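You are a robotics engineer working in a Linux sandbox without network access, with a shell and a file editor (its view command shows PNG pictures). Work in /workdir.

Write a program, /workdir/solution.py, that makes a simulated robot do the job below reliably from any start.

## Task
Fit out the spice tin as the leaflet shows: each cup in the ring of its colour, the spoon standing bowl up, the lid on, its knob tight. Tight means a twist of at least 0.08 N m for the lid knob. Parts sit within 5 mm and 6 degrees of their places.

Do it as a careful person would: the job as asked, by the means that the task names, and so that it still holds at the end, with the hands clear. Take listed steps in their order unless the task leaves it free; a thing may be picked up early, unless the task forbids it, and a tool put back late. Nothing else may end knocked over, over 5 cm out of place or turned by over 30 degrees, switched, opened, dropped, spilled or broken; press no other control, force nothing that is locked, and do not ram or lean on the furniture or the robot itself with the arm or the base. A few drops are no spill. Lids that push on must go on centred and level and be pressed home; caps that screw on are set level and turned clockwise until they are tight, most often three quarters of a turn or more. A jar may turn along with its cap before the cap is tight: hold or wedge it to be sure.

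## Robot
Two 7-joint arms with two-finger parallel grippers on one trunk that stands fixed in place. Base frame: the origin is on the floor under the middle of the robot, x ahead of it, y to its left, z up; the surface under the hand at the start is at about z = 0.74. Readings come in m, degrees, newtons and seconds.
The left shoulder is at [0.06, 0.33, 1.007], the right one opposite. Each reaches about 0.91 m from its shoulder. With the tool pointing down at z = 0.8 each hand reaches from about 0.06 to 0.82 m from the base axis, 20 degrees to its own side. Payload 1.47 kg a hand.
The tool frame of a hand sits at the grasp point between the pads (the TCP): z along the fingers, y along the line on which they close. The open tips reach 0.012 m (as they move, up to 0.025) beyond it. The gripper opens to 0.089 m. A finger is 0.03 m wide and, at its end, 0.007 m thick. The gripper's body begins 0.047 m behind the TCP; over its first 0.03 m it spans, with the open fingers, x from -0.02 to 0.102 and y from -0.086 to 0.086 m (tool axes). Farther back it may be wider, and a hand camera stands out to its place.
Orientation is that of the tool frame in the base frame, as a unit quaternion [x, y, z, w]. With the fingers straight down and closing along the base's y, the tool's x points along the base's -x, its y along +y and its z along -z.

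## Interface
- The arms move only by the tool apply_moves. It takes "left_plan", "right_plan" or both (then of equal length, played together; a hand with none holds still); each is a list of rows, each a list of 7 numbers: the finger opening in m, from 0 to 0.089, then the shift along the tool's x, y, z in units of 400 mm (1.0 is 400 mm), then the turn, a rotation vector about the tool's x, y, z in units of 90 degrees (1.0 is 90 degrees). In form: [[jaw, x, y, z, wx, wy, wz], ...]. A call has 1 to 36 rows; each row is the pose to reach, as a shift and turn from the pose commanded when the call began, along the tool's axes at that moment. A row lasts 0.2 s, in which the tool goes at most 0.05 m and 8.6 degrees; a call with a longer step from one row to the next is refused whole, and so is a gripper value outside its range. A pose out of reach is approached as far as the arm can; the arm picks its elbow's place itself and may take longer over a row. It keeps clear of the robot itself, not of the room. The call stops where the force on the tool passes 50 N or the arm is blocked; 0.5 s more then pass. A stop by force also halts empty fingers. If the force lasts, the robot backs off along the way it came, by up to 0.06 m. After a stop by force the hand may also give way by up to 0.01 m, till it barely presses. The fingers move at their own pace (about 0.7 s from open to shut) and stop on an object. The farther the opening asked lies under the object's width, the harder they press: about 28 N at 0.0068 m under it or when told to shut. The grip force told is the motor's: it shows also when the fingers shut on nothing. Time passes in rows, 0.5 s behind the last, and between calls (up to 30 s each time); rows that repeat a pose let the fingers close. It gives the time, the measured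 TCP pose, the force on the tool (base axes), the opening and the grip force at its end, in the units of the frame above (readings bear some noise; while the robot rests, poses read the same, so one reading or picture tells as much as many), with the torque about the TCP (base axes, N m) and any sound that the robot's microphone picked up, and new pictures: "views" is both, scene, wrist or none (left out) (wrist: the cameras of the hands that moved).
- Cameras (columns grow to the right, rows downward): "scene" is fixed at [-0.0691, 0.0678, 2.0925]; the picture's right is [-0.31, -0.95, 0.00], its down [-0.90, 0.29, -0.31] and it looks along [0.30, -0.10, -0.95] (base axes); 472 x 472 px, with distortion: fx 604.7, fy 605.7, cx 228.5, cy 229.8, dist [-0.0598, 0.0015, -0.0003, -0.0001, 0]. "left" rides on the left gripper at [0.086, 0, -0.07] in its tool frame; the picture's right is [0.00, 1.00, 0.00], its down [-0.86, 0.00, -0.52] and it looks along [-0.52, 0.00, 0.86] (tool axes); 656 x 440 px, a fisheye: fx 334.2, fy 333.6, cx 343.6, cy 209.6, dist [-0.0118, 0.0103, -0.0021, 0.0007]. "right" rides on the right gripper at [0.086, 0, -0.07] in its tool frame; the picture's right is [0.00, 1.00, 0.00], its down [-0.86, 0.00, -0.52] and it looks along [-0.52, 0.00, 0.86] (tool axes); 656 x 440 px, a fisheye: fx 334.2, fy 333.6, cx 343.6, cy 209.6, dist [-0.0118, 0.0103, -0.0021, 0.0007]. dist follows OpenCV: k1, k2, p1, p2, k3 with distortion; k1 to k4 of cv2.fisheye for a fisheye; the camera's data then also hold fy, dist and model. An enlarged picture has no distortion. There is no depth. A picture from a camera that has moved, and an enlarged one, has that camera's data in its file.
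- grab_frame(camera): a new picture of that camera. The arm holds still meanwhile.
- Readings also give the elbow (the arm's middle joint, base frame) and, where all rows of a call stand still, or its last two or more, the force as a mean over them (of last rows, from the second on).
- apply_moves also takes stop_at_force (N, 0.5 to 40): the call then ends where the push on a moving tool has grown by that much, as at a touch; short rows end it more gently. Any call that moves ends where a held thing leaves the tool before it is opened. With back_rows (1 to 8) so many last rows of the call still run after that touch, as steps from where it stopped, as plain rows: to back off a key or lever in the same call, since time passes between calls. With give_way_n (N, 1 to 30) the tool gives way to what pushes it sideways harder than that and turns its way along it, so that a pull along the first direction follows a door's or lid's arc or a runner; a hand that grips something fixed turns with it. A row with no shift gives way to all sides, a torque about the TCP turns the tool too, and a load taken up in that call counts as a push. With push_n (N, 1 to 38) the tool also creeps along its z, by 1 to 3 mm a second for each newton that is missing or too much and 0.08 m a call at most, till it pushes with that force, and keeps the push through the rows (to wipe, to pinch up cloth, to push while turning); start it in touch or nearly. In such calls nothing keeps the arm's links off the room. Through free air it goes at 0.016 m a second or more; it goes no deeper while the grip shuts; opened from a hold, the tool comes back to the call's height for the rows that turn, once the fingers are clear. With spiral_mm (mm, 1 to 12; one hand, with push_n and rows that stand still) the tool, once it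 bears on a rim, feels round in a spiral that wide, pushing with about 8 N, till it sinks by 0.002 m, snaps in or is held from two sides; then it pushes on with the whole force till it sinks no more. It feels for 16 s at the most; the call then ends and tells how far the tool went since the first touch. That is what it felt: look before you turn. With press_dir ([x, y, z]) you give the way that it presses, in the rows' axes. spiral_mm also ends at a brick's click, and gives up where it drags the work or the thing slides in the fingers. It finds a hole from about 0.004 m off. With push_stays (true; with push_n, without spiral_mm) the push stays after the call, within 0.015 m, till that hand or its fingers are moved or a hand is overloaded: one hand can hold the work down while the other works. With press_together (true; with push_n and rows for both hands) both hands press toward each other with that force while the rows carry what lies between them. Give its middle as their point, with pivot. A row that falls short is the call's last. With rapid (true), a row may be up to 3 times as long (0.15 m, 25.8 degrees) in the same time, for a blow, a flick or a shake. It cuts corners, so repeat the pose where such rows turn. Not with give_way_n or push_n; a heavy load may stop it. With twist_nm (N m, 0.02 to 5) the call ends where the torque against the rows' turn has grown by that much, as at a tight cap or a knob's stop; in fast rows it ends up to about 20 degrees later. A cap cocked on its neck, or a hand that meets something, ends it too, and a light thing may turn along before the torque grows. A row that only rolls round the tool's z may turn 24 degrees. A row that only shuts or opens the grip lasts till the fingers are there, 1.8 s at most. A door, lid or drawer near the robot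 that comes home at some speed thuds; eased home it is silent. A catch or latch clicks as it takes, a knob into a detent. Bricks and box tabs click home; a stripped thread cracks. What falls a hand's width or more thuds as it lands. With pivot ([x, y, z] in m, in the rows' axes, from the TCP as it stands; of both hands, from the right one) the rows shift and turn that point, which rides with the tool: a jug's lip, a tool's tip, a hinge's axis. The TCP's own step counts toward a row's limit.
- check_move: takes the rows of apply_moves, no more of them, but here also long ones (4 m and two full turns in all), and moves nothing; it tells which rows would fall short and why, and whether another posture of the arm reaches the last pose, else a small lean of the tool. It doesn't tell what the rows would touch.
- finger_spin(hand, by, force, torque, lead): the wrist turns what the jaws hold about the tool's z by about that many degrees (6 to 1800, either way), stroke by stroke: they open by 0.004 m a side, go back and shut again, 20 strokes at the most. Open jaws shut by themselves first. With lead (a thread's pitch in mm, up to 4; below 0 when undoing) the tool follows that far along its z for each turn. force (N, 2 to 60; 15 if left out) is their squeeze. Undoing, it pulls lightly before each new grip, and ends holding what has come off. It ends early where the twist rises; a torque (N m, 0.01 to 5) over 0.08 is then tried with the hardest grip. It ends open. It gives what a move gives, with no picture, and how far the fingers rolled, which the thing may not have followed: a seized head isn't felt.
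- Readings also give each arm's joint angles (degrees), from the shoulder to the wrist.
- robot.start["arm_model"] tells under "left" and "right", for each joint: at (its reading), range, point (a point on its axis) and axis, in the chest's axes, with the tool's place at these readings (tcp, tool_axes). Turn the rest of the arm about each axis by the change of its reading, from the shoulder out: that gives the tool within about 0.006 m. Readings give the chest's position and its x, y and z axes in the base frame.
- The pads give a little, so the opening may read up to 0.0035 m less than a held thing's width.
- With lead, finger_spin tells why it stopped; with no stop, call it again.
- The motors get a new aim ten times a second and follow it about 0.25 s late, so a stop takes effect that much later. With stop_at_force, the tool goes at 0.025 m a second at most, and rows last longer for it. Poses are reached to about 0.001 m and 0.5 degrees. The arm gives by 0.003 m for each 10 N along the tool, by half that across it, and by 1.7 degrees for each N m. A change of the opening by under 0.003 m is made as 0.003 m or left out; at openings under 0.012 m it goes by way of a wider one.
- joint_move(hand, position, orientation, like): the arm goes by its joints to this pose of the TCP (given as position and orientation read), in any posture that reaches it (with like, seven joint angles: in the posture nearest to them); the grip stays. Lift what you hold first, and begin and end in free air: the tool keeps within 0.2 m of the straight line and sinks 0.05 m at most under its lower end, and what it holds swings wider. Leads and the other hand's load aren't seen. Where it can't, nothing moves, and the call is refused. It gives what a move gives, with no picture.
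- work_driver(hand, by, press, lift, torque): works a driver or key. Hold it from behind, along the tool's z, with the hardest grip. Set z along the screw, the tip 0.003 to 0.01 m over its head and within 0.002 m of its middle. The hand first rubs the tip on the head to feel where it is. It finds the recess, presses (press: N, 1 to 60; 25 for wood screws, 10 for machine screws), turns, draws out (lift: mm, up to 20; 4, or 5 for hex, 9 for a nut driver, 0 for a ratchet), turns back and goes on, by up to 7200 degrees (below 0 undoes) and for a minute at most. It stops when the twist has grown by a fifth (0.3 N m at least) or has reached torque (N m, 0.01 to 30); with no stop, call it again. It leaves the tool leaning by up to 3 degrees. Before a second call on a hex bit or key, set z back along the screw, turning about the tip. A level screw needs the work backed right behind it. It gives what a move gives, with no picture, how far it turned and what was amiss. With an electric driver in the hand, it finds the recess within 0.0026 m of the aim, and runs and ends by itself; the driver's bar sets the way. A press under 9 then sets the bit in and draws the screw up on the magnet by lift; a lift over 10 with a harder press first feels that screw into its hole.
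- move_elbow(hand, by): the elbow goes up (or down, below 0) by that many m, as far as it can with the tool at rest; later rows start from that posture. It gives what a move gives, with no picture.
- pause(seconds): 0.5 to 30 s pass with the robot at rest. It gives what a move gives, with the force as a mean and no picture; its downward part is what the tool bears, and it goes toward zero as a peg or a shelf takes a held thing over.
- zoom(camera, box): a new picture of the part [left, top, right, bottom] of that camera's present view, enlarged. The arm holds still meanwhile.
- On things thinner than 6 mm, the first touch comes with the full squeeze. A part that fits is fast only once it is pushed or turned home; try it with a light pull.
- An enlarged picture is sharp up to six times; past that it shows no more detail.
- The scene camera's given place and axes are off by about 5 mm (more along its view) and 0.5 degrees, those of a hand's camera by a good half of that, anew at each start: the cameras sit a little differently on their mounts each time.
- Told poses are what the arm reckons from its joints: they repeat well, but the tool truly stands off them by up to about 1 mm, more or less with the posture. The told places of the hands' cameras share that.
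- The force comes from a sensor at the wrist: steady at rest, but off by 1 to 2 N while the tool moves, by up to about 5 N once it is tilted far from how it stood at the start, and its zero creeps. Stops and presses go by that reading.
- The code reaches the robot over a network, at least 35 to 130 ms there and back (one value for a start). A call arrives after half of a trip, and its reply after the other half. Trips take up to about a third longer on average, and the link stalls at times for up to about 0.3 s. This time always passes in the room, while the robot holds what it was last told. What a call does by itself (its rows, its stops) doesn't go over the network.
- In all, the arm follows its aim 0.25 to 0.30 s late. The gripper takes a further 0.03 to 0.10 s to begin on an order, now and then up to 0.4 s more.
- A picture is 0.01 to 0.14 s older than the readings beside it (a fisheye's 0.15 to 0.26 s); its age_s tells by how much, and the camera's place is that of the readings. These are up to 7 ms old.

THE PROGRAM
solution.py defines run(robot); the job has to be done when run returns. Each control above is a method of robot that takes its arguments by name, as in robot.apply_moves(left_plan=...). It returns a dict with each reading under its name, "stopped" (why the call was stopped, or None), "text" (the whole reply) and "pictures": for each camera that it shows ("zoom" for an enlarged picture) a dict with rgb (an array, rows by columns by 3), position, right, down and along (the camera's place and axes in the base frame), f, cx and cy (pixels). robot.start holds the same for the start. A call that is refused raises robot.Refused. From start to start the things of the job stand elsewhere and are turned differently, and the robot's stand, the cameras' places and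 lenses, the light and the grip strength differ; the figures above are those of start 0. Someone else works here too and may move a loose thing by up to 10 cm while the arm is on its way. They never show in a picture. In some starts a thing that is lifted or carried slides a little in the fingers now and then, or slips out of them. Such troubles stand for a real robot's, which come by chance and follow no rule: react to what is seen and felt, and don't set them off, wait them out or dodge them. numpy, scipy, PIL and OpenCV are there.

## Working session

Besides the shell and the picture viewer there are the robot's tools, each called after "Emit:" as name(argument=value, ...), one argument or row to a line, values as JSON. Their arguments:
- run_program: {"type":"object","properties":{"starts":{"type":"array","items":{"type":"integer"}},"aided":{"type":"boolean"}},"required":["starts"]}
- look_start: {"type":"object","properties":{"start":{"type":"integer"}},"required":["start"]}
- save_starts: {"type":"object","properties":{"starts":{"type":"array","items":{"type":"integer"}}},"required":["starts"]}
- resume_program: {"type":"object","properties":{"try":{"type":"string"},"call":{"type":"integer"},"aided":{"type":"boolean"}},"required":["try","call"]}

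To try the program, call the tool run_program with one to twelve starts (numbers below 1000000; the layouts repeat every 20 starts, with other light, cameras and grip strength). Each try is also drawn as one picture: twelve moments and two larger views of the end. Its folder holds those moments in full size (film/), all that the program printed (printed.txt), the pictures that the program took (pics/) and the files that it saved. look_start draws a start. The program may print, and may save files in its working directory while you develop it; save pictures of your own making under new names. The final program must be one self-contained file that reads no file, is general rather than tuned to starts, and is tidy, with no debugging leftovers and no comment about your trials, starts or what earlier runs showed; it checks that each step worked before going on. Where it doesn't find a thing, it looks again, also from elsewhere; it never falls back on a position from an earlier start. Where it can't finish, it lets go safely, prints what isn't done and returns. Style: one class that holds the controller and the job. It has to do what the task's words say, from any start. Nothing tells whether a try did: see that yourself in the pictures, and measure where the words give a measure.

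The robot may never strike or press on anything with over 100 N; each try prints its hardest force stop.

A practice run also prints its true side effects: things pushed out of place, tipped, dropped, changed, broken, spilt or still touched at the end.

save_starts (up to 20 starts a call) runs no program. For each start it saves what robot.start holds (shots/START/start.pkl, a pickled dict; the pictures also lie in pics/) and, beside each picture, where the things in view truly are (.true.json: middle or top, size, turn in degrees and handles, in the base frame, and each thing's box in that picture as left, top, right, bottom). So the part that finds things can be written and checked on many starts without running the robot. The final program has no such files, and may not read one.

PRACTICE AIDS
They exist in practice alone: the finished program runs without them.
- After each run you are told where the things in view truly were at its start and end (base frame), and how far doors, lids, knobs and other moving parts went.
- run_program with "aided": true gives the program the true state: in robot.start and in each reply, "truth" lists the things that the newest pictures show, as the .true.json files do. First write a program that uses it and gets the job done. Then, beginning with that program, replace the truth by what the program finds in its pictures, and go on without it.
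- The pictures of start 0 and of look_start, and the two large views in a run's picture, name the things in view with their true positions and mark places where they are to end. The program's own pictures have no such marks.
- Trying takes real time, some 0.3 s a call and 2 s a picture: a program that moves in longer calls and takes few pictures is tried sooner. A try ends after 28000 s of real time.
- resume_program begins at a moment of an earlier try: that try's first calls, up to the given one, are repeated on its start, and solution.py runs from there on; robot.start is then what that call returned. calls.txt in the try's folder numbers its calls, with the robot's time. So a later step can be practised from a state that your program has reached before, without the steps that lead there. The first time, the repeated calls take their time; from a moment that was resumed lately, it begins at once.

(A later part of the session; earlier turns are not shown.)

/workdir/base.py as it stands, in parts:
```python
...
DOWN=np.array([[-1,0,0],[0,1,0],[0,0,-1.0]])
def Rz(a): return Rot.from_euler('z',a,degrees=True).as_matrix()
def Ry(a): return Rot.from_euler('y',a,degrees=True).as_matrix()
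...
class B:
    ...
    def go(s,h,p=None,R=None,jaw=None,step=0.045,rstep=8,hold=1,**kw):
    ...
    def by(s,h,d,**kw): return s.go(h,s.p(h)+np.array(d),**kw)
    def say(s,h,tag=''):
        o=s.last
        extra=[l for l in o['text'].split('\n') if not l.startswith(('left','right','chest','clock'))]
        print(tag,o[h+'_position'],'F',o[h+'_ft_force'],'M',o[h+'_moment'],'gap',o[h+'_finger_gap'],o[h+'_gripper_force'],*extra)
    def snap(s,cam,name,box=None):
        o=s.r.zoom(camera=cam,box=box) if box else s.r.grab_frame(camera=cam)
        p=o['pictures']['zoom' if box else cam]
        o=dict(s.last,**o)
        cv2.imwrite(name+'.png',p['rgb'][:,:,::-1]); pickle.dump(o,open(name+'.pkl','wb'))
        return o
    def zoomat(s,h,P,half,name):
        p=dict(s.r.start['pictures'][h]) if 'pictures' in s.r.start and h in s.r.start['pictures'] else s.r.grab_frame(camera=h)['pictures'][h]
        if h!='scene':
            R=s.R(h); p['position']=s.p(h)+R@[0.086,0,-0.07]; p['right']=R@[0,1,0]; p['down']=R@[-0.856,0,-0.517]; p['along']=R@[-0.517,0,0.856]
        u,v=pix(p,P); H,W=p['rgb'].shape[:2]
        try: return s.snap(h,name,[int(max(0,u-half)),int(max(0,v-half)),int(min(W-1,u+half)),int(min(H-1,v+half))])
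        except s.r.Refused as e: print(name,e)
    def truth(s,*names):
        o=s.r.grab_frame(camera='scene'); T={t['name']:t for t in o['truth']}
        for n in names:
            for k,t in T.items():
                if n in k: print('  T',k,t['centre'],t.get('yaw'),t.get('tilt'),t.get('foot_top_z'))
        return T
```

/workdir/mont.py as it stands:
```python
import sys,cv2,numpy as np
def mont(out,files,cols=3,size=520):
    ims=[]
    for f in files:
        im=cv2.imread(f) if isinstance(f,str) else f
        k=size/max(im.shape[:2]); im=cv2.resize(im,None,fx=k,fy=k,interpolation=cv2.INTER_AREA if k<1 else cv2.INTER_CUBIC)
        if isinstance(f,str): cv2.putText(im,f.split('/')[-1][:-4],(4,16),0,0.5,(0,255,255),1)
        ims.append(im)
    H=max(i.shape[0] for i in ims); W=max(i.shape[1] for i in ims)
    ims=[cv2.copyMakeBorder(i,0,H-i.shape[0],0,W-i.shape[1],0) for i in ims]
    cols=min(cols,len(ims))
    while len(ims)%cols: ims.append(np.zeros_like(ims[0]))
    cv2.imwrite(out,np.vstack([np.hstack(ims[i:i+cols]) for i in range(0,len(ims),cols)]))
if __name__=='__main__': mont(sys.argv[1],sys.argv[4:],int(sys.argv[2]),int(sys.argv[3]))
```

```bash
cd /workdir/runs/007_start0; head -20 printed.txt | cut -c1-150; python3 ../../mont.py ../../pics/m1.png 3 560 fr2.png fr3.png masala0.png masala1.png clove0.png cardamom1.png peppercorn1.png cardamom2.png turmeric1.png
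```

```text
at frame [0.4561, 0.1802, 0.7711] F [0.4, 0.1, 0.1] M [-0.02, 0.05, 0.0] gap 0.0888 0.1
grip [0.4565, 0.1802, 0.7715] F [1.2, -0.2, 0.9] M [0.05, -0.12, -0.1] gap 0.0764 27.1
lift [0.4551, 0.1798, 0.8491] F [0.7, -0.1, -0.8] M [0.02, 0.11, 0.0] gap 0.076 27.5
down [0.4569, -0.0601, 0.7745] F [0.7, 0.4, 0.2] M [-0.07, 0.11, 0.0] gap 0.076 26.8 stopped in row 20 (left hand): the force on the tool changed by a
open [0.4568, -0.0601, 0.7744] F [0.3, 0.2, 0.1] M [-0.03, 0.05, -0.01] gap 0.0848 0.0
  T cup frame [0.457, -0.06, 0.76] -90.0 0 [0.752, 0.768]
  T spice tin lid [0.449, -0.317, 0.763] -176.0 0 [0.749, 0.776]
  T spice tin [0.456, -0.06, 0.78] -90.0 0 [0.749, 0.811]
  T spice tin leaflet [0.73, -0.104, 0.873] -99.0 0 [0.74, 1.005]
masala grip [0.2822, 0.1602, 0.8003] F [-0.2, 0.3, 0.6] M [0.0, 0.02, 0.0] gap 0.0496 25.2
lift [0.2816, 0.161, 0.8741] F [0.4, 0.3, -0.7] M [-0.03, 0.06, -0.02] gap 0.0496 25.2
down (z0 0.7999) [0.4045, -0.0904, 0.8034] F [0.1, -0.1, 0.4] M [-0.01, -0.05, -0.01] gap 0.0496 25.0 stopped in row 10 (left hand): the force on the 
open [0.4045, -0.0905, 0.8034] F [0.0, -0.2, 0.1] M [0.05, 0.0, -0.01] gap 0.0548 0.1
salt grip [0.2609, 0.2458, 0.7999] F [0.2, 0.1, 0.9] M [0.01, 0.02, -0.01] gap 0.05 25.9
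lift [0.261, 0.246, 0.8751] F [-0.1, 0.2, -0.6] M [-0.02, 0.0, -0.01] gap 0.05 25.7
down (z0 0.7999) [0.4562, 0.0005, 0.8028] F [0.5, 0.3, 0.8] M [-0.07, 0.0, 0.0] gap 0.0496 24.4 stopped in row 10 (left hand): the force on the tool c
open [0.4562, 0.0005, 0.8028] F [0.1, 0.4, 0.3] M [-0.04, 0.02, -0.01] gap 0.0548 0.1
chilli grip [0.3008, 0.0787, 0.7994] F [-0.4, 0.0, 0.6] M [0.0, -0.02, 0.0] gap 0.05 25.6
lift [0.3011, 0.0775, 0.8754] F [-0.1, 0.1, -0.6] M [0.0, -0.01, -0.01] gap 0.05 26.0
down (z0 0.7999) [0.5087, -0.0902, 0.8026] F [0.6, 0.0, 0.8] M [0.02, 0.06, 0.0] gap 0.05 25.8 stopped in row 10 (left hand): the force on the tool ch
```

View /workdir/pics/m1.png

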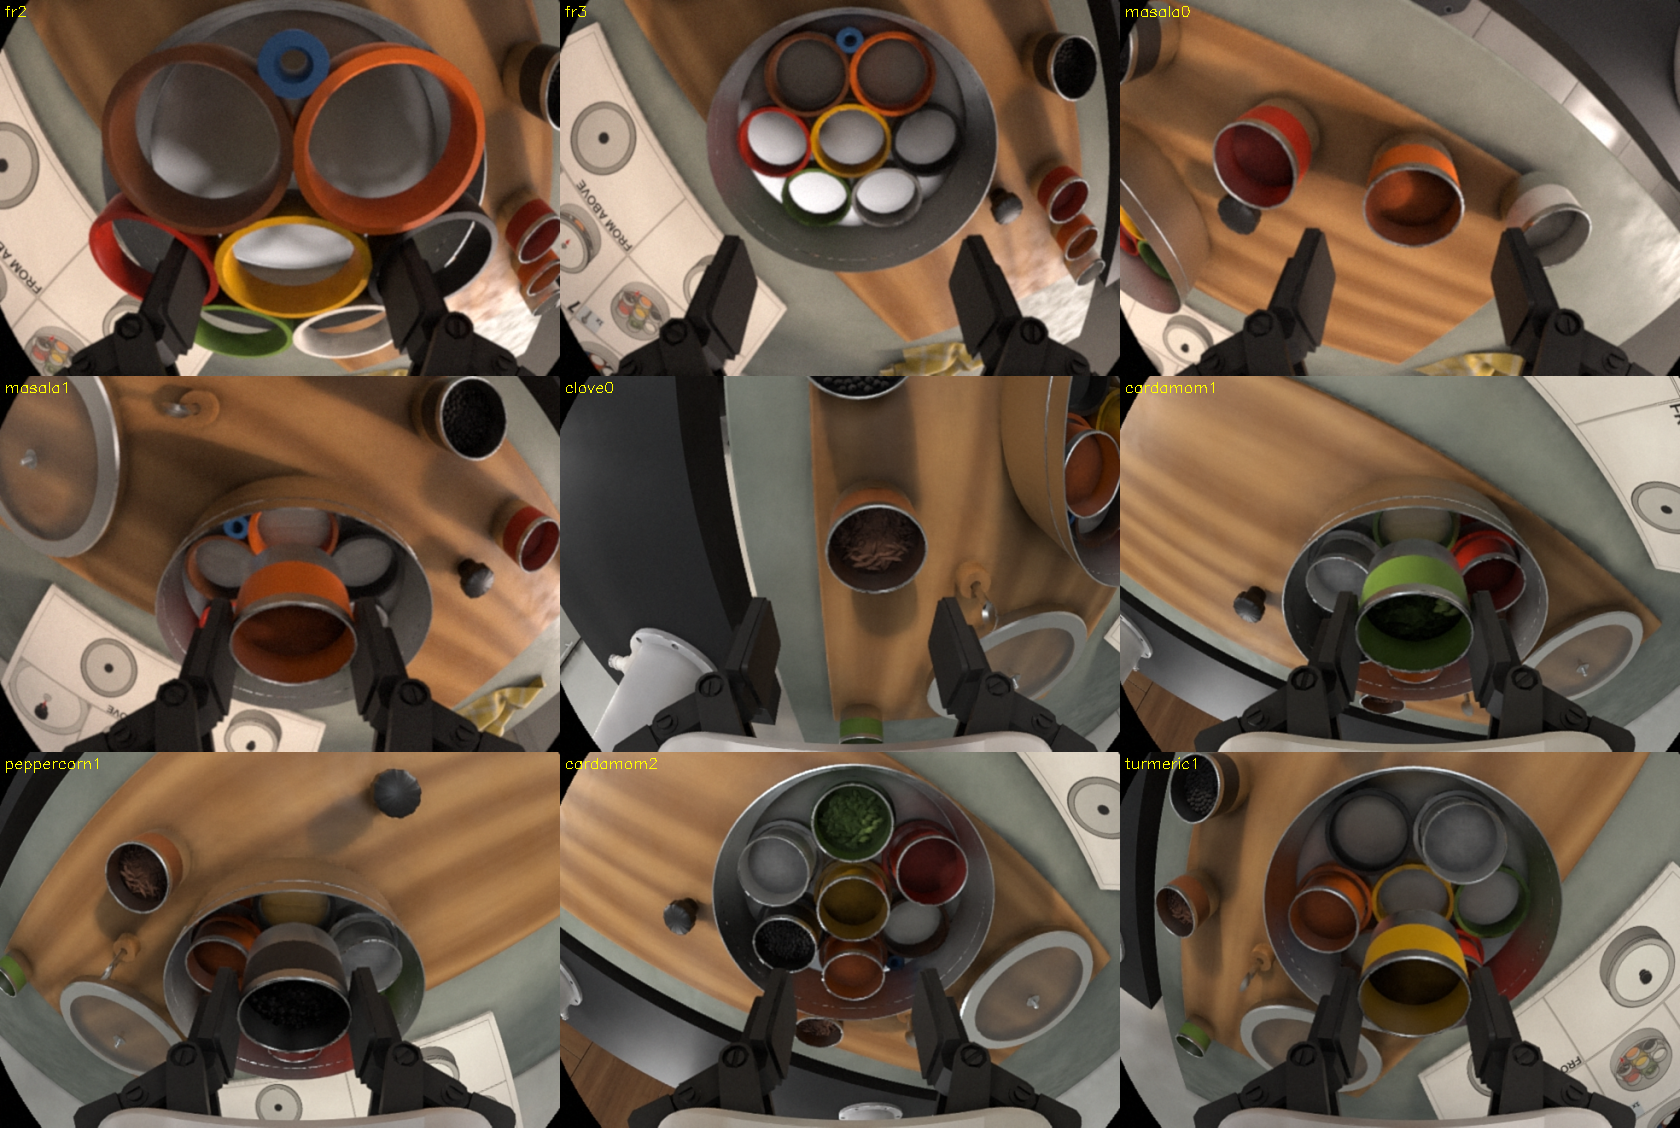

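```bash
cd /workdir; tail -3 runs/007_start0/calls.txt; cat base.py > solution.py; cat >> solution.py <<'E'
def tip(g): return np.interp(g,[0,0.015,0.03,0.05,0.065,0.078,0.089],[0.0243,0.025,0.025,0.0228,0.020,0.0163,0.0123])
def Y(a): return Rz(a)@DOWN
def run(robot):
    b=B(robot)
    C=np.array([0.455,-0.061,0.76]); h='right'
    P=np.array([0.32,-0.099,0]); R=Y(-90); u=np.array([0,-1,0]); off=0.003
    z=0.793-0.014+tip(0.049); P=P+off*u; D=C+(0.06+off)*u
    b.go(h,[P[0],P[1],0.89],R,jaw=0.07); b.go(h,[P[0],P[1],z],R,step=0.02)
    b.go(h,jaw=0.04,hold=4); b.go(h,[P[0],P[1],z+0.075],R,step=0.03)
    b.go(h,[D[0],D[1],z+0.075],R); b.go(h,[D[0],D[1],z+0.025],R,step=0.015)
    b.go(h,[D[0],D[1],z-0.004],R,step=0.003,stop_at_force=3); b.say(h,f'down (z0 {z:.4f})')
    b.go(h,jaw=0.055,hold=3); b.by(h,[0,0,0.03],step=0.01); b.go(h,[C[0],C[1],0.95],R,jaw=0.089)
    b.go(h,[0.52,-0.08,1.06],Ry(-35)@DOWN)
    b.snap('right','l1',[270,140,350,220]); b.snap('right','l2',[310,175,360,225]);  b.snap('right','l3',[330,140,380,190])
    b.go(h,[0.4,-0.15,0.95],Y(-90))
    b.truth('cup','spoon')
E
```

```text
114 164.8 s grab_frame
115 168.1 s apply_moves
116 168.1 s grab_frame
```

Emit:
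resume_program(
  try="runs/007_start0",
  call=115,
  aided=true,
)

```text
start 0: the program ran to its end; ended at 193 s after 16 calls; force stops 0; side effects: none; picture: runs/008_start0/film.png
truly, at the start (base frame, m): cup frame middle [0.456, 0.18, 0.757], turned -90.0 degrees; turmeric cup middle [0.253, -0.25, 0.771], turned 149.0 degrees; chilli cup middle [0.301, 0.078, 0.771], turned -93.0 degrees; cardamom cup middle [0.285, -0.39, 0.771], turned 126.0 degrees; salt cup middle [0.261, 0.246, 0.771], turned 64.0 degrees; peppercorn cup middle [0.277, -0.045, 0.771], turned -178.0 degrees; masala cup middle [0.282, 0.16, 0.771], turned 97.0 degrees; clove cup middle [0.276, -0.154, 0.771], turned 74.0 degrees; spice spoon middle [0.361, -0.185, 0.777], turned -90.0 degrees; spice tin lid middle [0.449, -0.317, 0.763], turned -176.0 degrees; lid knob middle [0.361, 0.068, 0.763], turned -90.0 degrees; spice tin middle [0.456, -0.06, 0.78], turned -90.0 degrees; spice board middle [0.406, -0.06, 0.751], turned -90.0 degrees; yellow napkin middle [0.576, 0.465, 0.756], its own corners [[0.617, 0.5, 0.741], [0.66, 0.397, 0.75], [0.583, 0.336, 0.741], [0.444, 0.572, 0.741]], 34% lying open; spice tin leaflet middle [0.73, -0.104, 0.873], turned -99.0 degrees
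truly, at the end (base frame, m): cup frame middle [0.455, -0.06, 0.76], turned -90.0 degrees; turmeric cup middle [0.456, -0.06, 0.774], turned 149.0 degrees; chilli cup middle [0.507, -0.091, 0.774], turned -93.0 degrees; cardamom cup middle [0.507, -0.03, 0.774], turned 130.0 degrees; salt cup middle [0.454, 0.0, 0.774], turned 75.0 degrees; peppercorn cup middle [0.403, -0.031, 0.774], turned -178.0 degrees; masala cup middle [0.403, -0.09, 0.774], turned 97.0 degrees; clove cup middle [0.455, -0.12, 0.774], turned 74.0 degrees; spice spoon middle [0.361, -0.185, 0.777], turned -90.0 degrees; spice tin lid middle [0.449, -0.317, 0.763], turned -176.0 degrees; lid knob middle [0.361, 0.068, 0.763], turned -90.0 degrees; spice tin middle [0.456, -0.06, 0.78], turned -90.0 degrees; spice board middle [0.406, -0.06, 0.751], turned -90.0 degrees; yellow napkin middle [0.576, 0.465, 0.756], its own corners [[0.617, 0.5, 0.741], [0.66, 0.397, 0.75], [0.583, 0.336, 0.741], [0.444, 0.572, 0.741]], 34% lying open; spice tin leaflet middle [0.73, -0.104, 0.873], turned -99.0 degrees
down (z0 0.8019) [0.4553, -0.1236, 0.805] F [0.5, 0.5, 0.5] M [-0.01, 0.1, 0.0] gap 0.0484 26.9 stopped in row 10 (right hand): the force on the tool changed by as much as was asked; the commanded pose now lies on the row's line, as far along as the tool got
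  T cup frame [0.455, -0.06, 0.76] -90.0 0 [0.752, 0.768]
  T turmeric cup [0.456, -0.06, 0.774] 149.0 0 [0.752, 0.796]
  T chilli cup [0.507, -0.091, 0.774] -93.0 0 [0.752, 0.796]
  T cardamom cup [0.507, -0.03, 0.774] 130.0 0 [0.752, 0.796]
  T salt cup [0.454, 0.0, 0.774] 75.0 0 [0.752, 0.796]
  T peppercorn cup [0.403, -0.031, 0.774] -178.0 0 [0.752, 0.796]
  T masala cup [0.403, -0.09, 0.774] 97.0 0 [0.752, 0.796]
  T clove cup [0.455, -0.12, 0.774] 74.0 0 [0.752, 0.796]
  T spice spoon [0.361, -0.185, 0.777] -90.0 0 [0.749, 0.805]
```

```bash
cd /workdir/runs/008_start0; python3 -c "
import cv2,numpy as np
a=[cv2.imread(f)[::-1,::-1] for f in ['l1.png','l2.png','l3.png']]
cv2.imwrite('/workdir/pics/m1.png',np.hstack(a))"; cat calls.txt | tail -3
```

```text
129 189.4 s zoom
130 192.6 s apply_moves
131 192.7 s grab_frame
```

View /workdir/pics/m1.png

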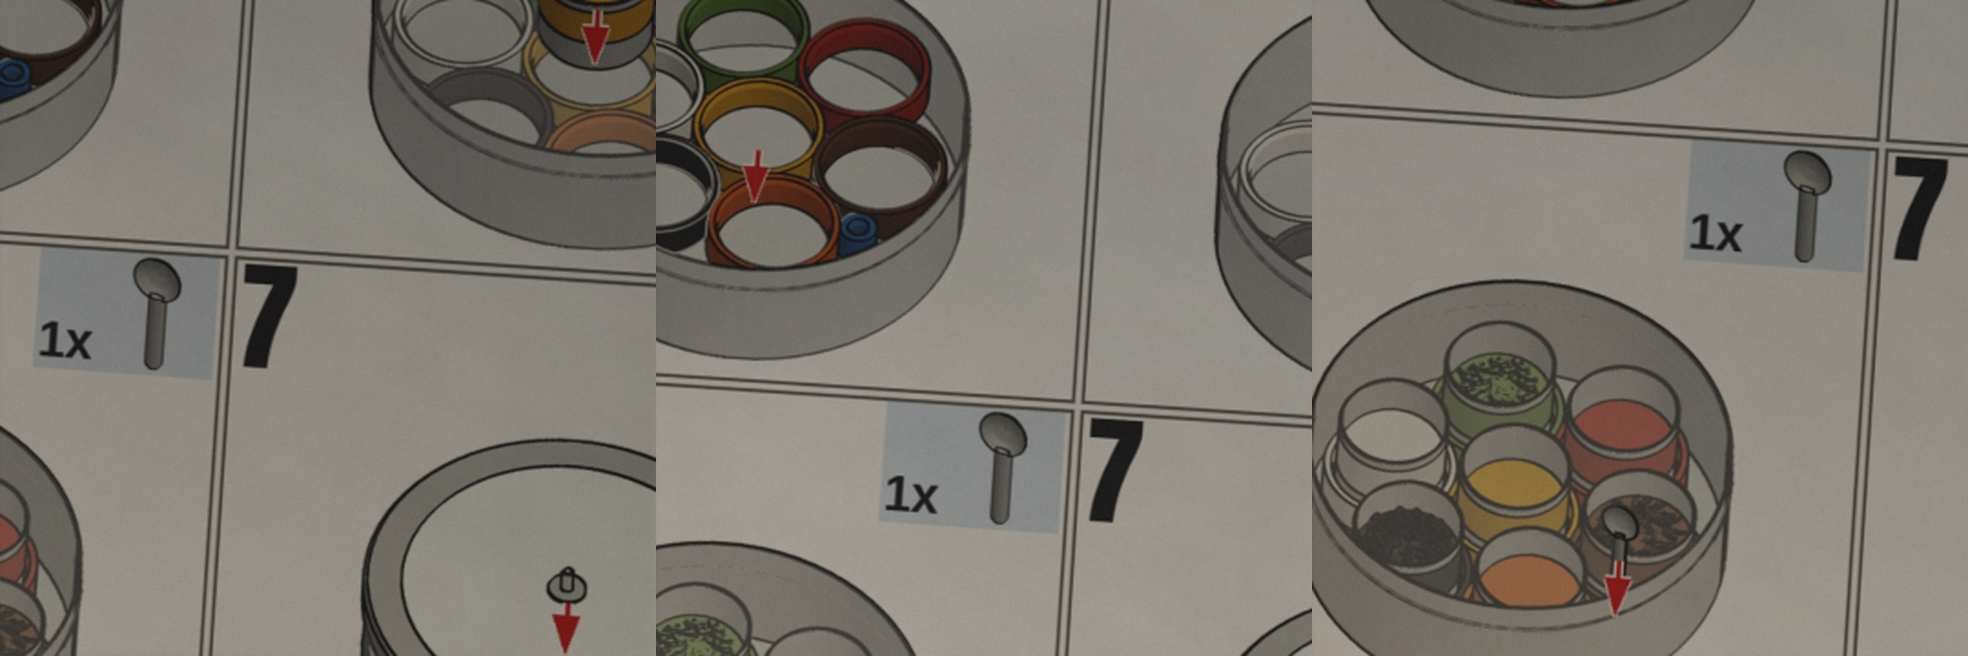

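```bash
cd /workdir; cat base.py > solution.py; cat >> solution.py <<'E'
def tip(g): return np.interp(g,[0,0.015,0.03,0.05,0.065,0.078,0.089],[0.0243,0.025,0.025,0.0228,0.020,0.0163,0.0123])
def Y(a): return Rz(a)@DOWN
def run(robot):
    b=B(robot)
    robot.start['pictures']={}
    C=np.array([0.455,-0.060,0.76]); h='right'
    R=Y(-90); off=np.array([0,0.007,0])
    P=np.array([0.361,-0.185,0])+off; z=0.805-0.015+0.025; D=C+[-0.038,-0.0658,0]+off
    b.go(h,[P[0],P[1],0.85],R,jaw=0.025,hold=2); b.zoomat(h,[0.361,-0.185,0.78],80,'s0')
    b.go(h,[P[0],P[1],z],R,step=0.01,hold=2);  b.zoomat(h,[0.361,-0.185,0.78],80,'s1')
    b.go(h,jaw=0.0,hold=4); b.say(h,'grip'); b.zoomat(h,[0.361,-0.185,0.78],80,'s2')
    b.go(h,[P[0],P[1],z+0.03],R,step=0.01); b.say(h,'lift')
    b.go(h,[P[0],P[1],z+0.075],R,step=0.03,hold=2); b.zoomat(h,[0.361,-0.185,0.85],80,'s3'); b.truth('spoon')
    b.go(h,[D[0],D[1],z+0.075],R); b.go(h,[D[0],D[1],z+0.025],R,step=0.015,hold=2); b.zoomat(h,D+[0,0,0.03],80,'s4')
    b.go(h,[D[0],D[1],z+0.0075],R,step=0.002,stop_at_force=2); b.say(h,f'down (z0 {z:.4f})'); b.zoomat(h,D+[0,0,0.03],80,'s5')
    b.go(h,jaw=0.012,hold=3); b.say(h,'open'); b.by(h,[0,0,0.03],step=0.01); b.go(h,[C[0],C[1]-0.06,0.87],R,jaw=0.089,hold=2); b.zoomat(h,D+[0,0,0.03],80,'s6')
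    b.truth('spoon','frame')
    L=np.array([0.449,-0.317,0.776])
    b.go(h,[L[0],L[1],0.87],R,jaw=0.025); b.go(h,[L[0],L[1],0.805],R,hold=2);  b.zoomat(h,L,80,'l0')
    b.go(h,[L[0],L[1],0.78],R,step=0.002,stop_at_force=2); b.say(h,'glass')
    b.by(h,[0,0,0.002]); b.go(h,jaw=0.0,hold=4); b.say(h,'grip'); b.zoomat(h,L,80,'l1')
    b.by(h,[0,0,0.02],step=0.005); b.say(h,'lift');  b.by(h,[0,0,0.065],step=0.02,hold=3); b.say(h,'lift'); b.snap(h,'l2'); b.truth('lid')
E
```

```text
(no output)
```

Emit:
resume_program(
  try="runs/008_start0",
  call=130,
  aided=true,
)

```text
start 0: the program ran to its end; ended at 224 s after 40 calls; force stops 0; side effects: dabba lid is still touched; picture: runs/009_start0/film.png
truly, at the start (base frame, m): cup frame middle [0.456, 0.18, 0.757], turned -90.0 degrees; turmeric cup middle [0.253, -0.25, 0.771], turned 149.0 degrees; chilli cup middle [0.301, 0.078, 0.771], turned -93.0 degrees; cardamom cup middle [0.285, -0.39, 0.771], turned 126.0 degrees; salt cup middle [0.261, 0.246, 0.771], turned 64.0 degrees; peppercorn cup middle [0.277, -0.045, 0.771], turned -178.0 degrees; masala cup middle [0.282, 0.16, 0.771], turned 97.0 degrees; clove cup middle [0.276, -0.154, 0.771], turned 74.0 degrees; spice spoon middle [0.361, -0.185, 0.777], turned -90.0 degrees; spice tin lid middle [0.449, -0.317, 0.763], turned -176.0 degrees; lid knob middle [0.361, 0.068, 0.763], turned -90.0 degrees; spice tin middle [0.456, -0.06, 0.78], turned -90.0 degrees; spice board middle [0.406, -0.06, 0.751], turned -90.0 degrees; yellow napkin middle [0.576, 0.465, 0.756], its own corners [[0.617, 0.5, 0.741], [0.66, 0.397, 0.75], [0.583, 0.336, 0.741], [0.444, 0.572, 0.741]], 34% lying open; spice tin leaflet middle [0.73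, -0.104, 0.873], turned -99.0 degrees
truly, at the end (base frame, m): cup frame middle [0.455, -0.061, 0.76], turned -90.0 degrees; turmeric cup middle [0.455, -0.06, 0.774], turned 149.0 degrees; chilli cup middle [0.507, -0.091, 0.774], turned -93.0 degrees; cardamom cup middle [0.507, -0.03, 0.774], turned 130.0 degrees; salt cup middle [0.454, 0.0, 0.774], turned 75.0 degrees; peppercorn cup middle [0.403, -0.031, 0.774], turned -178.0 degrees; masala cup middle [0.403, -0.09, 0.774], turned 97.0 degrees; clove cup middle [0.454, -0.12, 0.774], turned 75.0 degrees; spice spoon middle [0.417, -0.127, 0.78], turned -89.0 degrees; spice tin lid middle [0.449, -0.317, 0.847], turned -176.0 degrees; lid knob middle [0.361, 0.068, 0.763], turned -90.0 degrees; spice tin middle [0.456, -0.06, 0.78], turned -90.0 degrees; spice board middle [0.406, -0.06, 0.751], turned -90.0 degrees; yellow napkin middle [0.576, 0.465, 0.756], its own corners [[0.617, 0.5, 0.741], [0.66, 0.397, 0.75], [0.583, 0.336, 0.741], [0.444, 0.572, 0.741]], 34% lying open; spice tin leaflet middle [0.73, -0.104, 0.873], turned -99.0 degrees
grip [0.361, -0.1774, 0.8149] F [0.8, 0.3, 0.4] M [-0.04, 0.09, 0.0] gap 0.004 25.8
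lift [0.3607, -0.1778, 0.8445] F [0.3, 0.6, 0.1] M [-0.1, 0.03, -0.01] gap 0.004 26.0
  T spice spoon [0.361, -0.186, 0.852] -90.0 1 [0.823, 0.88]
down (z0 0.8150) [0.4176, -0.1182, 0.8223] F [0.5, 0.6, 0.6] M [-0.09, 0.07, 0.0] gap 0.004 25.5
open [0.4176, -0.1183, 0.8223] F [0.4, 0.5, 0.6] M [-0.07, 0.06, 0.0] gap 0.012 0.0
  T spice spoon [0.417, -0.127, 0.78] -89.0 0 [0.752, 0.808]
  T cup frame [0.455, -0.061, 0.76] -90.0 0 [0.752, 0.768]
glass [0.4495, -0.3172, 0.7889] F [0.2, 0.2, 1.0] M [-0.05, 0.06, 0.0] gap 0.0244 0.7 stopped in row 11 (right hand): the force on the tool changed by as much as was asked; the commanded pose now lies on the row's line, as far along as the tool got
grip [0.4493, -0.317, 0.7908] F [0.2, 0.5, 0.4] M [-0.06, 0.05, 0.0] gap 0.0056 26.9
lift [0.4499, -0.3165, 0.8112] F [0.4, 0.3, -1.1] M [-0.05, 0.05, -0.02] gap 0.0056 27.1
lift [0.4493, -0.3168, 0.8755] F [0.4, 0.5, -1.0] M [-0.07, 0.05, 0.0] gap 0.0056 26.8
  T spice tin lid [0.449, -0.317, 0.847] -176.0 0 [0.833, 0.861]
  T lid knob [0.361, 0.068, 0.763] -90.0 0 [0.749, 0.777]
```

```bash
cd /workdir/runs/009_start0; python3 ../../mont.py ../../pics/m1.png 4 440 s0.png s1.png s3.png s4.png s6.png l0.png l1.png l2.png; tail -3 calls.txt
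```

```text
168 224.2 s apply_moves
169 224.2 s grab_frame
170 224.3 s grab_frame
```

View /workdir/pics/m1.png

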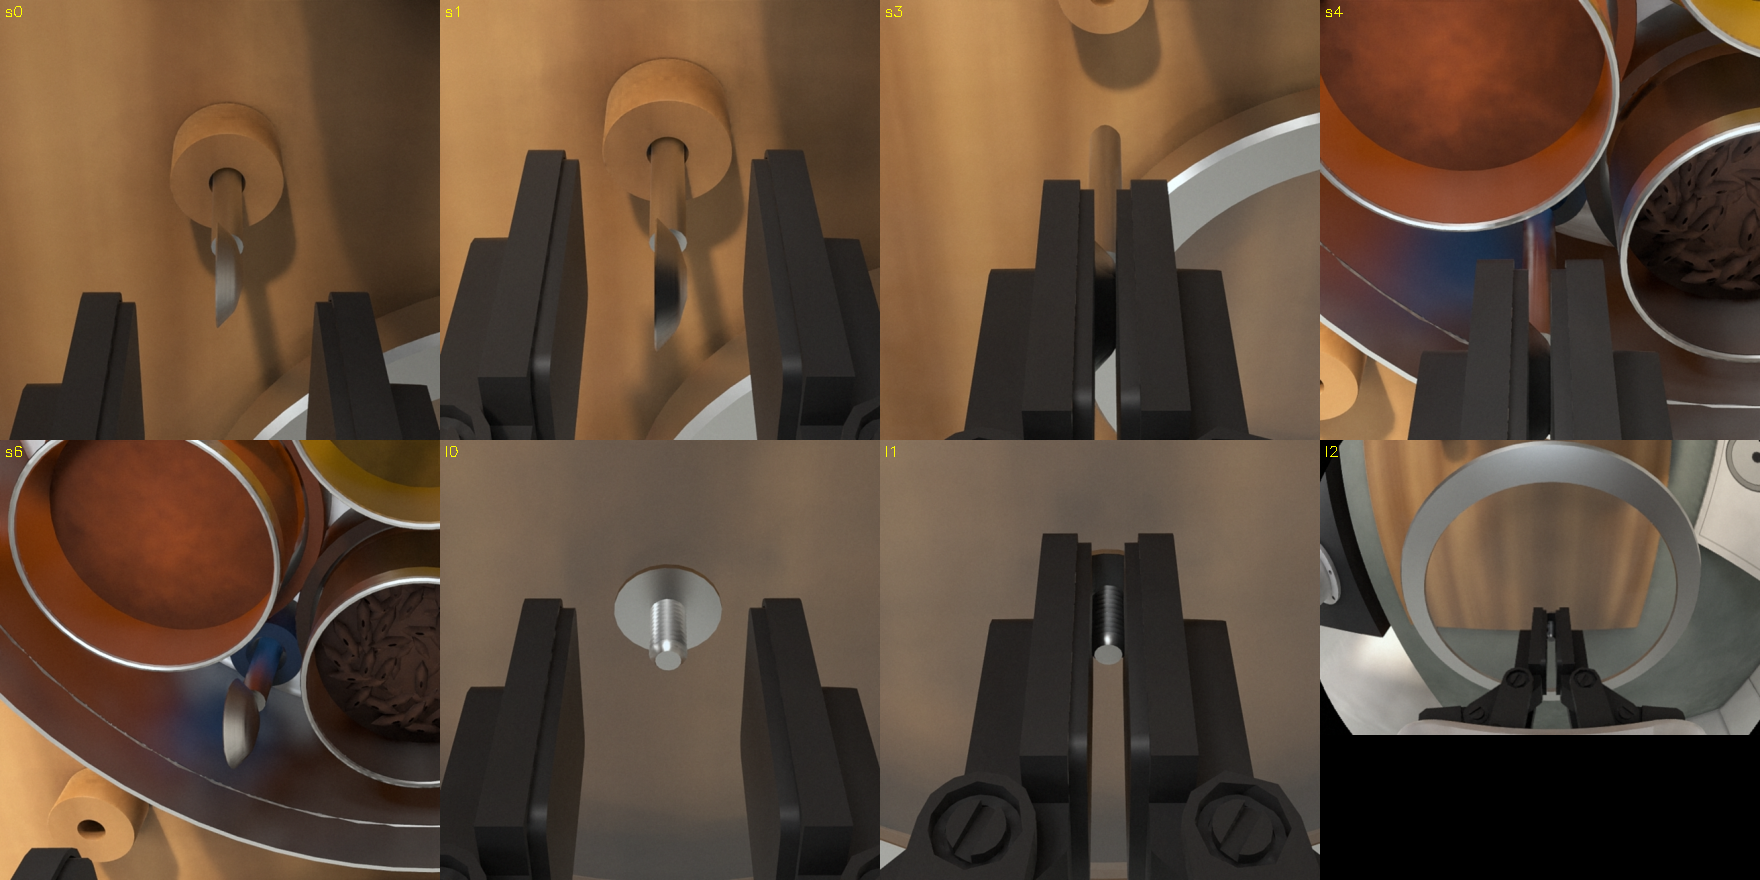

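```bash
cd /workdir; cat base.py > solution.py; cat >> solution.py <<'E'
def tip(g): return np.interp(g,[0,0.015,0.03,0.05,0.065,0.078,0.089],[0.0243,0.025,0.025,0.0228,0.020,0.0163,0.0123])
def Y(a): return Rz(a)@DOWN
def run(robot):
    b=B(robot); b.jaw['right']=0
    robot.start['pictures']={}
    C=np.array([0.456,-0.060,0.76]); h='right'
    R=Y(-90)
    b.go(h,[C[0],C[1],0.872],R); b.go(h,[C[0],C[1],0.86],R,hold=2); b.snap(h,'l0')
    b.go(h,[C[0],C[1],0.83],R,step=0.002,stop_at_force=3); b.say(h,'touch'); b.truth('tin lid')
    for k in range(10):
        o=b.by(h,[0,0,-0.002],step=0.001,hold=3); b.say(h,'press')
        if o[h+'_ft_force'][2]>18: break
    b.truth('tin lid'); b.snap(h,'l1')
    b.by(h,[0,0,0.004]); b.go(h,jaw=0.02,hold=3); b.by(h,[0,0,0.06]); b.snap(h,'l2'); b.truth('tin lid')
    b.go(h,[0.33,-0.45,1.0],Y(-60))
    h='left'; R=Y(90); K=np.array([0.361,0.068,0.777])
    b.go(h,[K[0],K[1],0.87],R,jaw=0.05); b.go(h,[K[0],K[1],0.83],R,hold=2); b.zoomat(h,K,80,'k0')
    z=0.777-0.012+0.025
    b.go(h,[K[0],K[1],z],R,step=0.01); b.go(h,jaw=0.02,hold=4); b.say(h,'grip')
    b.go(h,[K[0],K[1],z+0.09],R,hold=2); b.zoomat(h,K+[0,0,0.08],80,'k1')
    b.go(h,[C[0],C[1],z+0.09],R); b.go(h,[C[0],C[1],z+0.085],R,hold=2); b.zoomat(h,K*[0,0,1]+C*[1,1,0]+[0,0,0.07],80,'k2')
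    b.go(h,[C[0],C[1],z+0.06],R,step=0.002,stop_at_force=3); b.say(h,'touch'); b.truth('knob','tin lid'); b.zoomat(h,K*[0,0,1]+C*[1,1,0]+[0,0,0.07],80,'k3')
    b.last=robot.finger_spin(hand=h,by=360,force=15,torque=0.12,lead=1.0); b.say(h,'spin'); b.truth('knob','tin lid')
E
```

```text
(no output)
```

Emit:
resume_program(
  try="runs/009_start0",
  call=168,
  aided=true,
)

```text
start 0: the program ran to its end; ended at 293 s after 38 calls; force stops 0; side effects: none; picture: runs/010_start0/film.png
truly, at the start (base frame, m): cup frame middle [0.456, 0.18, 0.757], turned -90.0 degrees; turmeric cup middle [0.253, -0.25, 0.771], turned 149.0 degrees; chilli cup middle [0.301, 0.078, 0.771], turned -93.0 degrees; cardamom cup middle [0.285, -0.39, 0.771], turned 126.0 degrees; salt cup middle [0.261, 0.246, 0.771], turned 64.0 degrees; peppercorn cup middle [0.277, -0.045, 0.771], turned -178.0 degrees; masala cup middle [0.282, 0.16, 0.771], turned 97.0 degrees; clove cup middle [0.276, -0.154, 0.771], turned 74.0 degrees; spice spoon middle [0.361, -0.185, 0.777], turned -90.0 degrees; spice tin lid middle [0.449, -0.317, 0.763], turned -176.0 degrees; lid knob middle [0.361, 0.068, 0.763], turned -90.0 degrees; spice tin middle [0.456, -0.06, 0.78], turned -90.0 degrees; spice board middle [0.406, -0.06, 0.751], turned -90.0 degrees; yellow napkin middle [0.576, 0.465, 0.756], its own corners [[0.617, 0.5, 0.741], [0.66, 0.397, 0.75], [0.583, 0.336, 0.741], [0.444, 0.572, 0.741]], 34% lying open; spice tin leaflet middle [0.73, -0.104, 0.873], turned -99.0 degrees
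truly, at the end (base frame, m): cup frame middle [0.455, -0.061, 0.76], turned -90.0 degrees; turmeric cup middle [0.456, -0.06, 0.774], turned 149.0 degrees; chilli cup middle [0.507, -0.091, 0.774], turned -93.0 degrees; cardamom cup middle [0.507, -0.03, 0.774], turned 130.0 degrees; salt cup middle [0.454, 0.0, 0.774], turned 75.0 degrees; peppercorn cup middle [0.403, -0.03, 0.774], turned -178.0 degrees; masala cup middle [0.403, -0.09, 0.774], turned 97.0 degrees; clove cup middle [0.454, -0.12, 0.774], turned 75.0 degrees; spice spoon middle [0.417, -0.126, 0.78], turned -90.0 degrees; spice tin lid middle [0.456, -0.06, 0.813], turned -1.0 degrees; lid knob middle [0.456, -0.06, 0.832], turned -90.0 degrees; spice tin middle [0.456, -0.06, 0.78], turned -90.0 degrees; spice board middle [0.406, -0.06, 0.751], turned -90.0 degrees; spice tin leaflet middle [0.73, -0.104, 0.873], turned -99.0 degrees
touch [0.4562, -0.0605, 0.8411] F [0.5, 0.5, 0.3] M [-0.06, 0.05, -0.02] gap 0.0056 27.1 stopped in row 12 (right hand): the force on the tool changed by as much as was asked; the commanded pose now lies on the row's line, as far along as the tool got
  T spice tin lid [0.456, -0.06, 0.813] -175.0 0 [0.799, 0.826]
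press [0.4563, -0.0604, 0.8411] F [-1.1, -0.6, 4.7] M [-0.08, 0.09, -0.01] gap 0.0056 26.8
press [0.4567, -0.0602, 0.841] F [-1.1, -0.6, 6.5] M [-0.12, 0.12, 0.0] gap 0.0056 26.9
press [0.457, -0.0598, 0.8407] F [-1.2, -0.8, 9.8] M [-0.13, 0.11, -0.03] gap 0.0056 27.5
press [0.4571, -0.0597, 0.8403] F [-2.7, -2.1, 13.3] M [-0.12, 0.15, -0.01] gap 0.0056 27.2
press [0.4571, -0.0593, 0.8395] F [-3.7, -2.8, 15.9] M [-0.16, 0.22, 0.0] gap 0.0056 26.8
press [0.4571, -0.0592, 0.8395] F [-5.5, -3.9, 20.1] M [-0.2, 0.24, -0.02] gap 0.0056 26.8
  T spice tin lid [0.457, -0.059, 0.813] -175.0 0 [0.799, 0.826]
  T spice tin lid [0.457, -0.059, 0.813] -175.0 0 [0.799, 0.826]
grip [0.3607, 0.0685, 0.7897] F [0.2, -0.2, 0.4] M [0.05, 0.02, -0.01] gap 0.032 28.2
touch [0.4563, -0.0604, 0.8595] F [0.2, -0.1, 0.7] M [-0.02, -0.13, -0.01] gap 0.032 28.1 stopped in row 11 (left hand): the force on the tool changed by as much as was asked; the commanded pose now lies on the row's line, as far along as the tool got
  T lid knob [0.456, -0.061, 0.833] -90.0 0 [0.819, 0.847]
  T spice tin lid [0.456, -0.061, 0.813] -175.0 0 [0.799, 0.826]
spin [0.4565, -0.0618, 0.8584] F [-0.2, -0.1, 0.4] M [0.03, -0.04, -0.01] gap 0.0476 0.1 fingers rolled: 360.0 strokes: 4
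  T lid knob [0.456, -0.06, 0.832] -90.0 0 [0.818, 0.846]
  T spice tin lid [0.456, -0.06, 0.813] -1.0 0 [0.799, 0.826]
```

```bash
cd /workdir/runs/010_start0; python3 ../../mont.py ../../pics/m1.png 3 480 l0.png l2.png k0.png k1.png k2.png k3.png; tail -8 calls.txt; cd /workdir;  cat base.py > solution.py; cat >> solution.py <<'E'
def Y(a): return Rz(a)@DOWN
def run(robot):
    b=B(robot); h='left'
    robot.start['pictures']={}
    def roll(a,n,jaw,hold=0,**kw):
        rows=[[jaw,0,0,0,0,0,a*k/n/90] for k in range(1,n+1)]
        b.last=robot.apply_moves(**{h+'_plan':rows+[rows[-1]]*hold},**kw); return b.last
    def yaw(): 
        x=b.R(h)[:,0]; return np.degrees(np.arctan2(-x[1],-x[0]))
    roll(-150,8,0.045)
    for k in range(12):
        roll(0,3,0.02); roll(0,3,0.02,push_n=10); b.say(h,f'push {yaw():.0f}')
        o=roll(150,15,0.02,push_n=10,twist_nm=0.06); b.say(h,f'turn {yaw():.0f}'); b.truth('knob','tin lid')
        if o['stopped']: break
        roll(0,2,0.045); roll(-150,8,0.045)
    for k in range(14):
        o=roll(3,2,0.02,hold=2); b.say(h,f'fine {yaw():.0f}')
        if k%4==3: b.truth('knob','tin lid')
E
```

```text
199 261.2 s grab_frame
200 261.3 s zoom
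201 264.0 s apply_moves
202 264.0 s grab_frame
203 264.0 s grab_frame
204 264.1 s zoom
205 293.1 s finger_spin
206 293.1 s grab_frame
```

View /workdir/pics/m1.png

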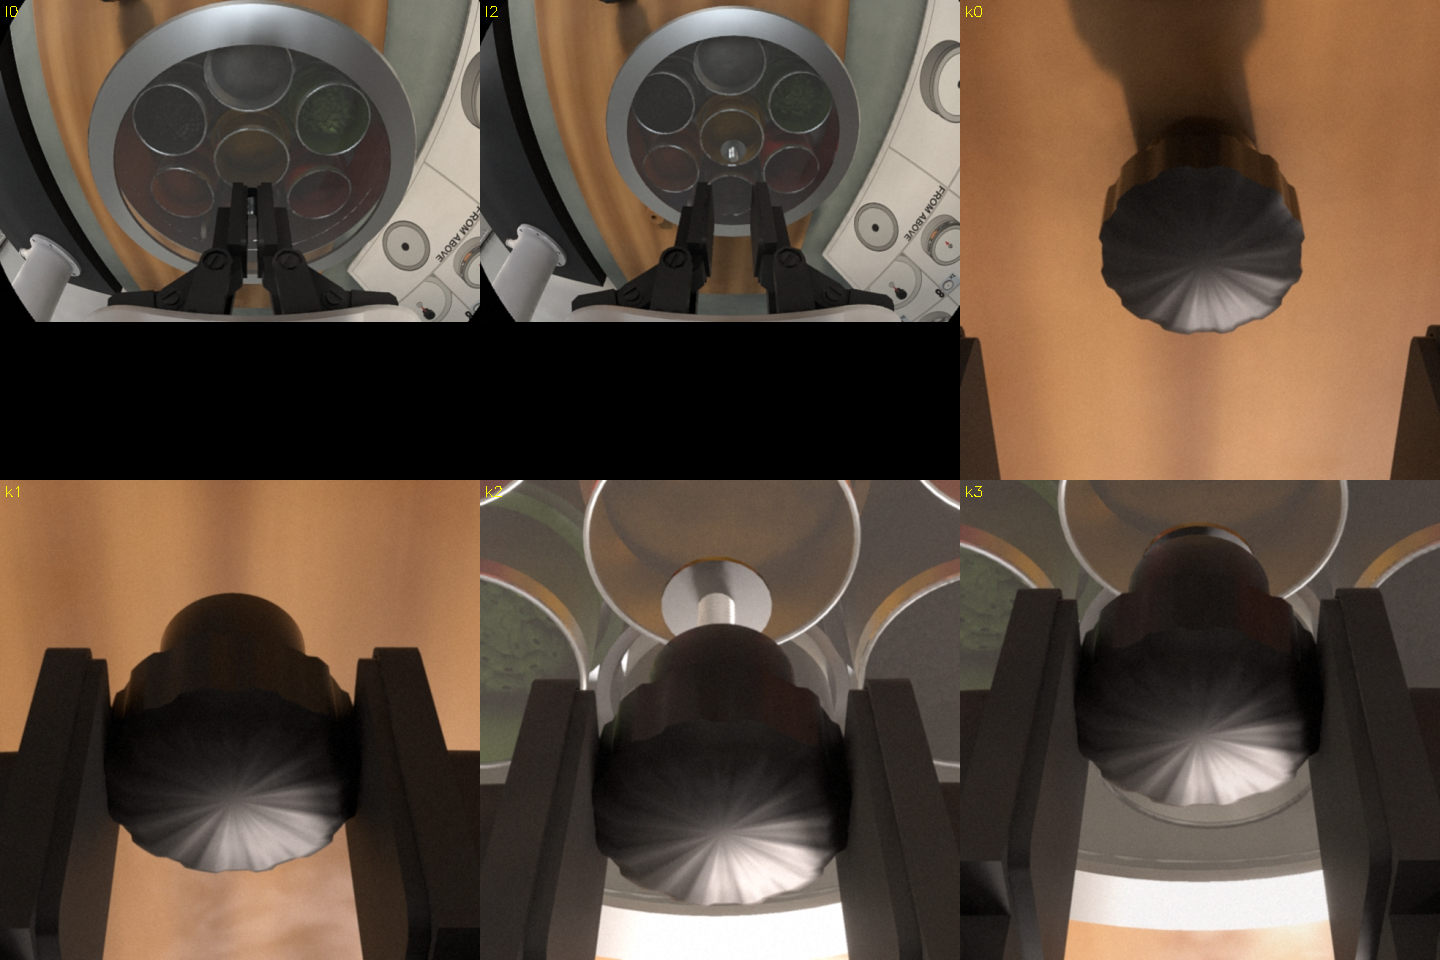

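Emit:
resume_program(
  try="runs/010_start0",
  call=205,
  aided=true,
)

```text
start 0: the program ran to its end; ended at 360 s after 46 calls; force stops 0; side effects: dabba lid is still touched; dabba knob is still touched; picture: runs/011_start0/film.png
truly, at the start (base frame, m): cup frame middle [0.456, 0.18, 0.757], turned -90.0 degrees; turmeric cup middle [0.253, -0.25, 0.771], turned 149.0 degrees; chilli cup middle [0.301, 0.078, 0.771], turned -93.0 degrees; cardamom cup middle [0.285, -0.39, 0.771], turned 126.0 degrees; salt cup middle [0.261, 0.246, 0.771], turned 64.0 degrees; peppercorn cup middle [0.277, -0.045, 0.771], turned -178.0 degrees; masala cup middle [0.282, 0.16, 0.771], turned 97.0 degrees; clove cup middle [0.276, -0.154, 0.771], turned 74.0 degrees; spice spoon middle [0.361, -0.185, 0.777], turned -90.0 degrees; spice tin lid middle [0.449, -0.317, 0.763], turned -176.0 degrees; lid knob middle [0.361, 0.068, 0.763], turned -90.0 degrees; spice tin middle [0.456, -0.06, 0.78], turned -90.0 degrees; spice board middle [0.406, -0.06, 0.751], turned -90.0 degrees; yellow napkin middle [0.576, 0.465, 0.756], its own corners [[0.617, 0.5, 0.741], [0.66, 0.397, 0.75], [0.583, 0.336, 0.741], [0.444, 0.572, 0.741]], 34% lying open; spice tin leaflet middle [0.73, -0.104, 0.873], turned -99.0 degrees
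truly, at the end (base frame, m): cup frame middle [0.455, -0.061, 0.76], turned -90.0 degrees; turmeric cup middle [0.456, -0.061, 0.774], turned 149.0 degrees; chilli cup middle [0.507, -0.092, 0.774], turned -93.0 degrees; cardamom cup middle [0.507, -0.03, 0.774], turned 130.0 degrees; salt cup middle [0.454, 0.0, 0.774], turned 75.0 degrees; peppercorn cup middle [0.404, -0.031, 0.774], turned -178.0 degrees; masala cup middle [0.403, -0.091, 0.774], turned 97.0 degrees; clove cup middle [0.455, -0.12, 0.774], turned 75.0 degrees; spice tin lid middle [0.456, -0.061, 0.813], turned -6.0 degrees; lid knob middle [0.456, -0.061, 0.83], turned -16.0 degrees; spice tin middle [0.456, -0.06, 0.78], turned -90.0 degrees; spice board middle [0.406, -0.06, 0.751], turned -90.0 degrees; spice tin leaflet middle [0.73, -0.104, 0.873], turned -99.0 degrees
gap 0.0316 27.5
  T lid knob [0.457, -0.061, 0.831] 179.0 0 [0.817, 0.845]
  T spice tin lid [0.457, -0.061, 0.813] -1.0 0 [0.799, 0.826]
push -120 [0.4565, -0.0622, 0.8407] F [-3.9, 3.0, 11.1] M [0.2, 0.14, -0.01] gap 0.0316 27.9
turn 90 [0.4568, -0.0613, 0.8403] F [-4.0, 3.6, 9.0] M [0.06, 0.05, 0.0] gap 0.0316 27.8
  T lid knob [0.457, -0.061, 0.831] 29.0 0 [0.817, 0.845]
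  T spice tin lid [0.457, -0.061, 0.813] -1.0 0 [0.799, 0.826]
push -120 [0.4562, -0.0618, 0.8384] F [-1.5, 2.4, 9.4] M [0.1, 0.09, 0.0] gap 0.0316 28.1
turn -124 [0.4559, -0.0615, 0.8385] F [-0.3, 0.7, 1.9] M [-0.03, -0.02, 0.0] gap 0.0316 27.8 stopped in row 2 (left hand): the torque grew by the amount asked; the commanded pose is now the measured one
  T lid knob [0.456, -0.061, 0.831] 26.0 0 [0.817, 0.845]
  T spice tin lid [0.456, -0.061, 0.813] 2.0 0 [0.799, 0.826]
fine -127 [0.4563, -0.0617, 0.8385] F [-0.1, 0.2, 0.4] M [0.0, -0.02, 0.01] gap 0.0316 27.6
fine -130 [0.4564, -0.0615, 0.8384] F [0.0, 0.1, 0.5] M [0.03, -0.04, 0.0] gap 0.0316 28.0
fine -133 [0.4565, -0.0615, 0.8384] F [0.1, -0.5, 0.3] M [0.07, -0.01, 0.01] gap 0.0316 28.0
fine -136 [0.4563, -0.0617, 0.8384] F [0.3, 0.2, 0.3] M [0.02, 0.03, 0.01] gap 0.0316 28.0
  T lid knob [0.456, -0.062, 0.831] 14.0 0 [0.816, 0.845]
  T spice tin lid [0.456, -0.062, 0.813] -1.0 0 [0.799, 0.826]
fine -139 [0.4563, -0.0615, 0.8384] F [0.1, -0.2, 0.0] M [0.04, 0.01, 0.01] gap 0.0316 27.6
fine -142 [0.4565, -0.0613, 0.8384] F [0.1, 0.0, 0.4] M [0.04, -0.04, 0.01] gap 0.0316 27.6
fine -145 [0.4562, -0.0613, 0.8384] F [-0.2, 0.9, 0.3] M [0.0, -0.02, 0.02] gap 0.0316 27.9
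fine -148 [0.4563, -0.0612, 0.8384] F [0.3, 2.4, 0.3] M [0.02, 0.01, 0.03] gap 0.0316 27.4
  T lid knob [0.456, -0.061, 0.83] 2.0 0 [0.816, 0.844]
  T spice tin lid [0.456, -0.061, 0.813] -5.0 0 [0.799, 0.826]
fine -151 [0.4563, -0.0613, 0.8384] F [-0.4, 2.4, 0.6] M [0.01, -0.06, 0.03] gap 0.0316 28.8
fine -154 [0.4563, -0.0613, 0.8384] F [0.6, 2.7, 0.6] M [0.02, 0.03, 0.03] gap 0.0316 27.9
fine -157 [0.4562, -0.0613, 0.8384] F [0.4, 2.8, 0.5] M [0.03, -0.02, 0.05] gap 0.0316 27.6
fine -160 [0.4564, -0.0613, 0.8384] F [-1.4, 3.8, 0.7] M [-0.02, -0.03, 0.03] gap 0.0316 27.6
  T lid knob [0.456, -0.061, 0.83] -10.0 0 [0.816, 0.844]
  T spice tin lid [0.456, -0.061, 0.813] -6.0 0 [0.799, 0.827]
fine -163 [0.4563, -0.0613, 0.8384] F [0.2, 2.2, 0.3] M [0.08, 0.0, 0.05] gap 0.0316 27.9
fine -166 [0.4563, -0.0613, 0.8384] F [0.3, 2.4, 0.2] M [0.07, 0.01, 0.05] gap 0.0316 27.8
```

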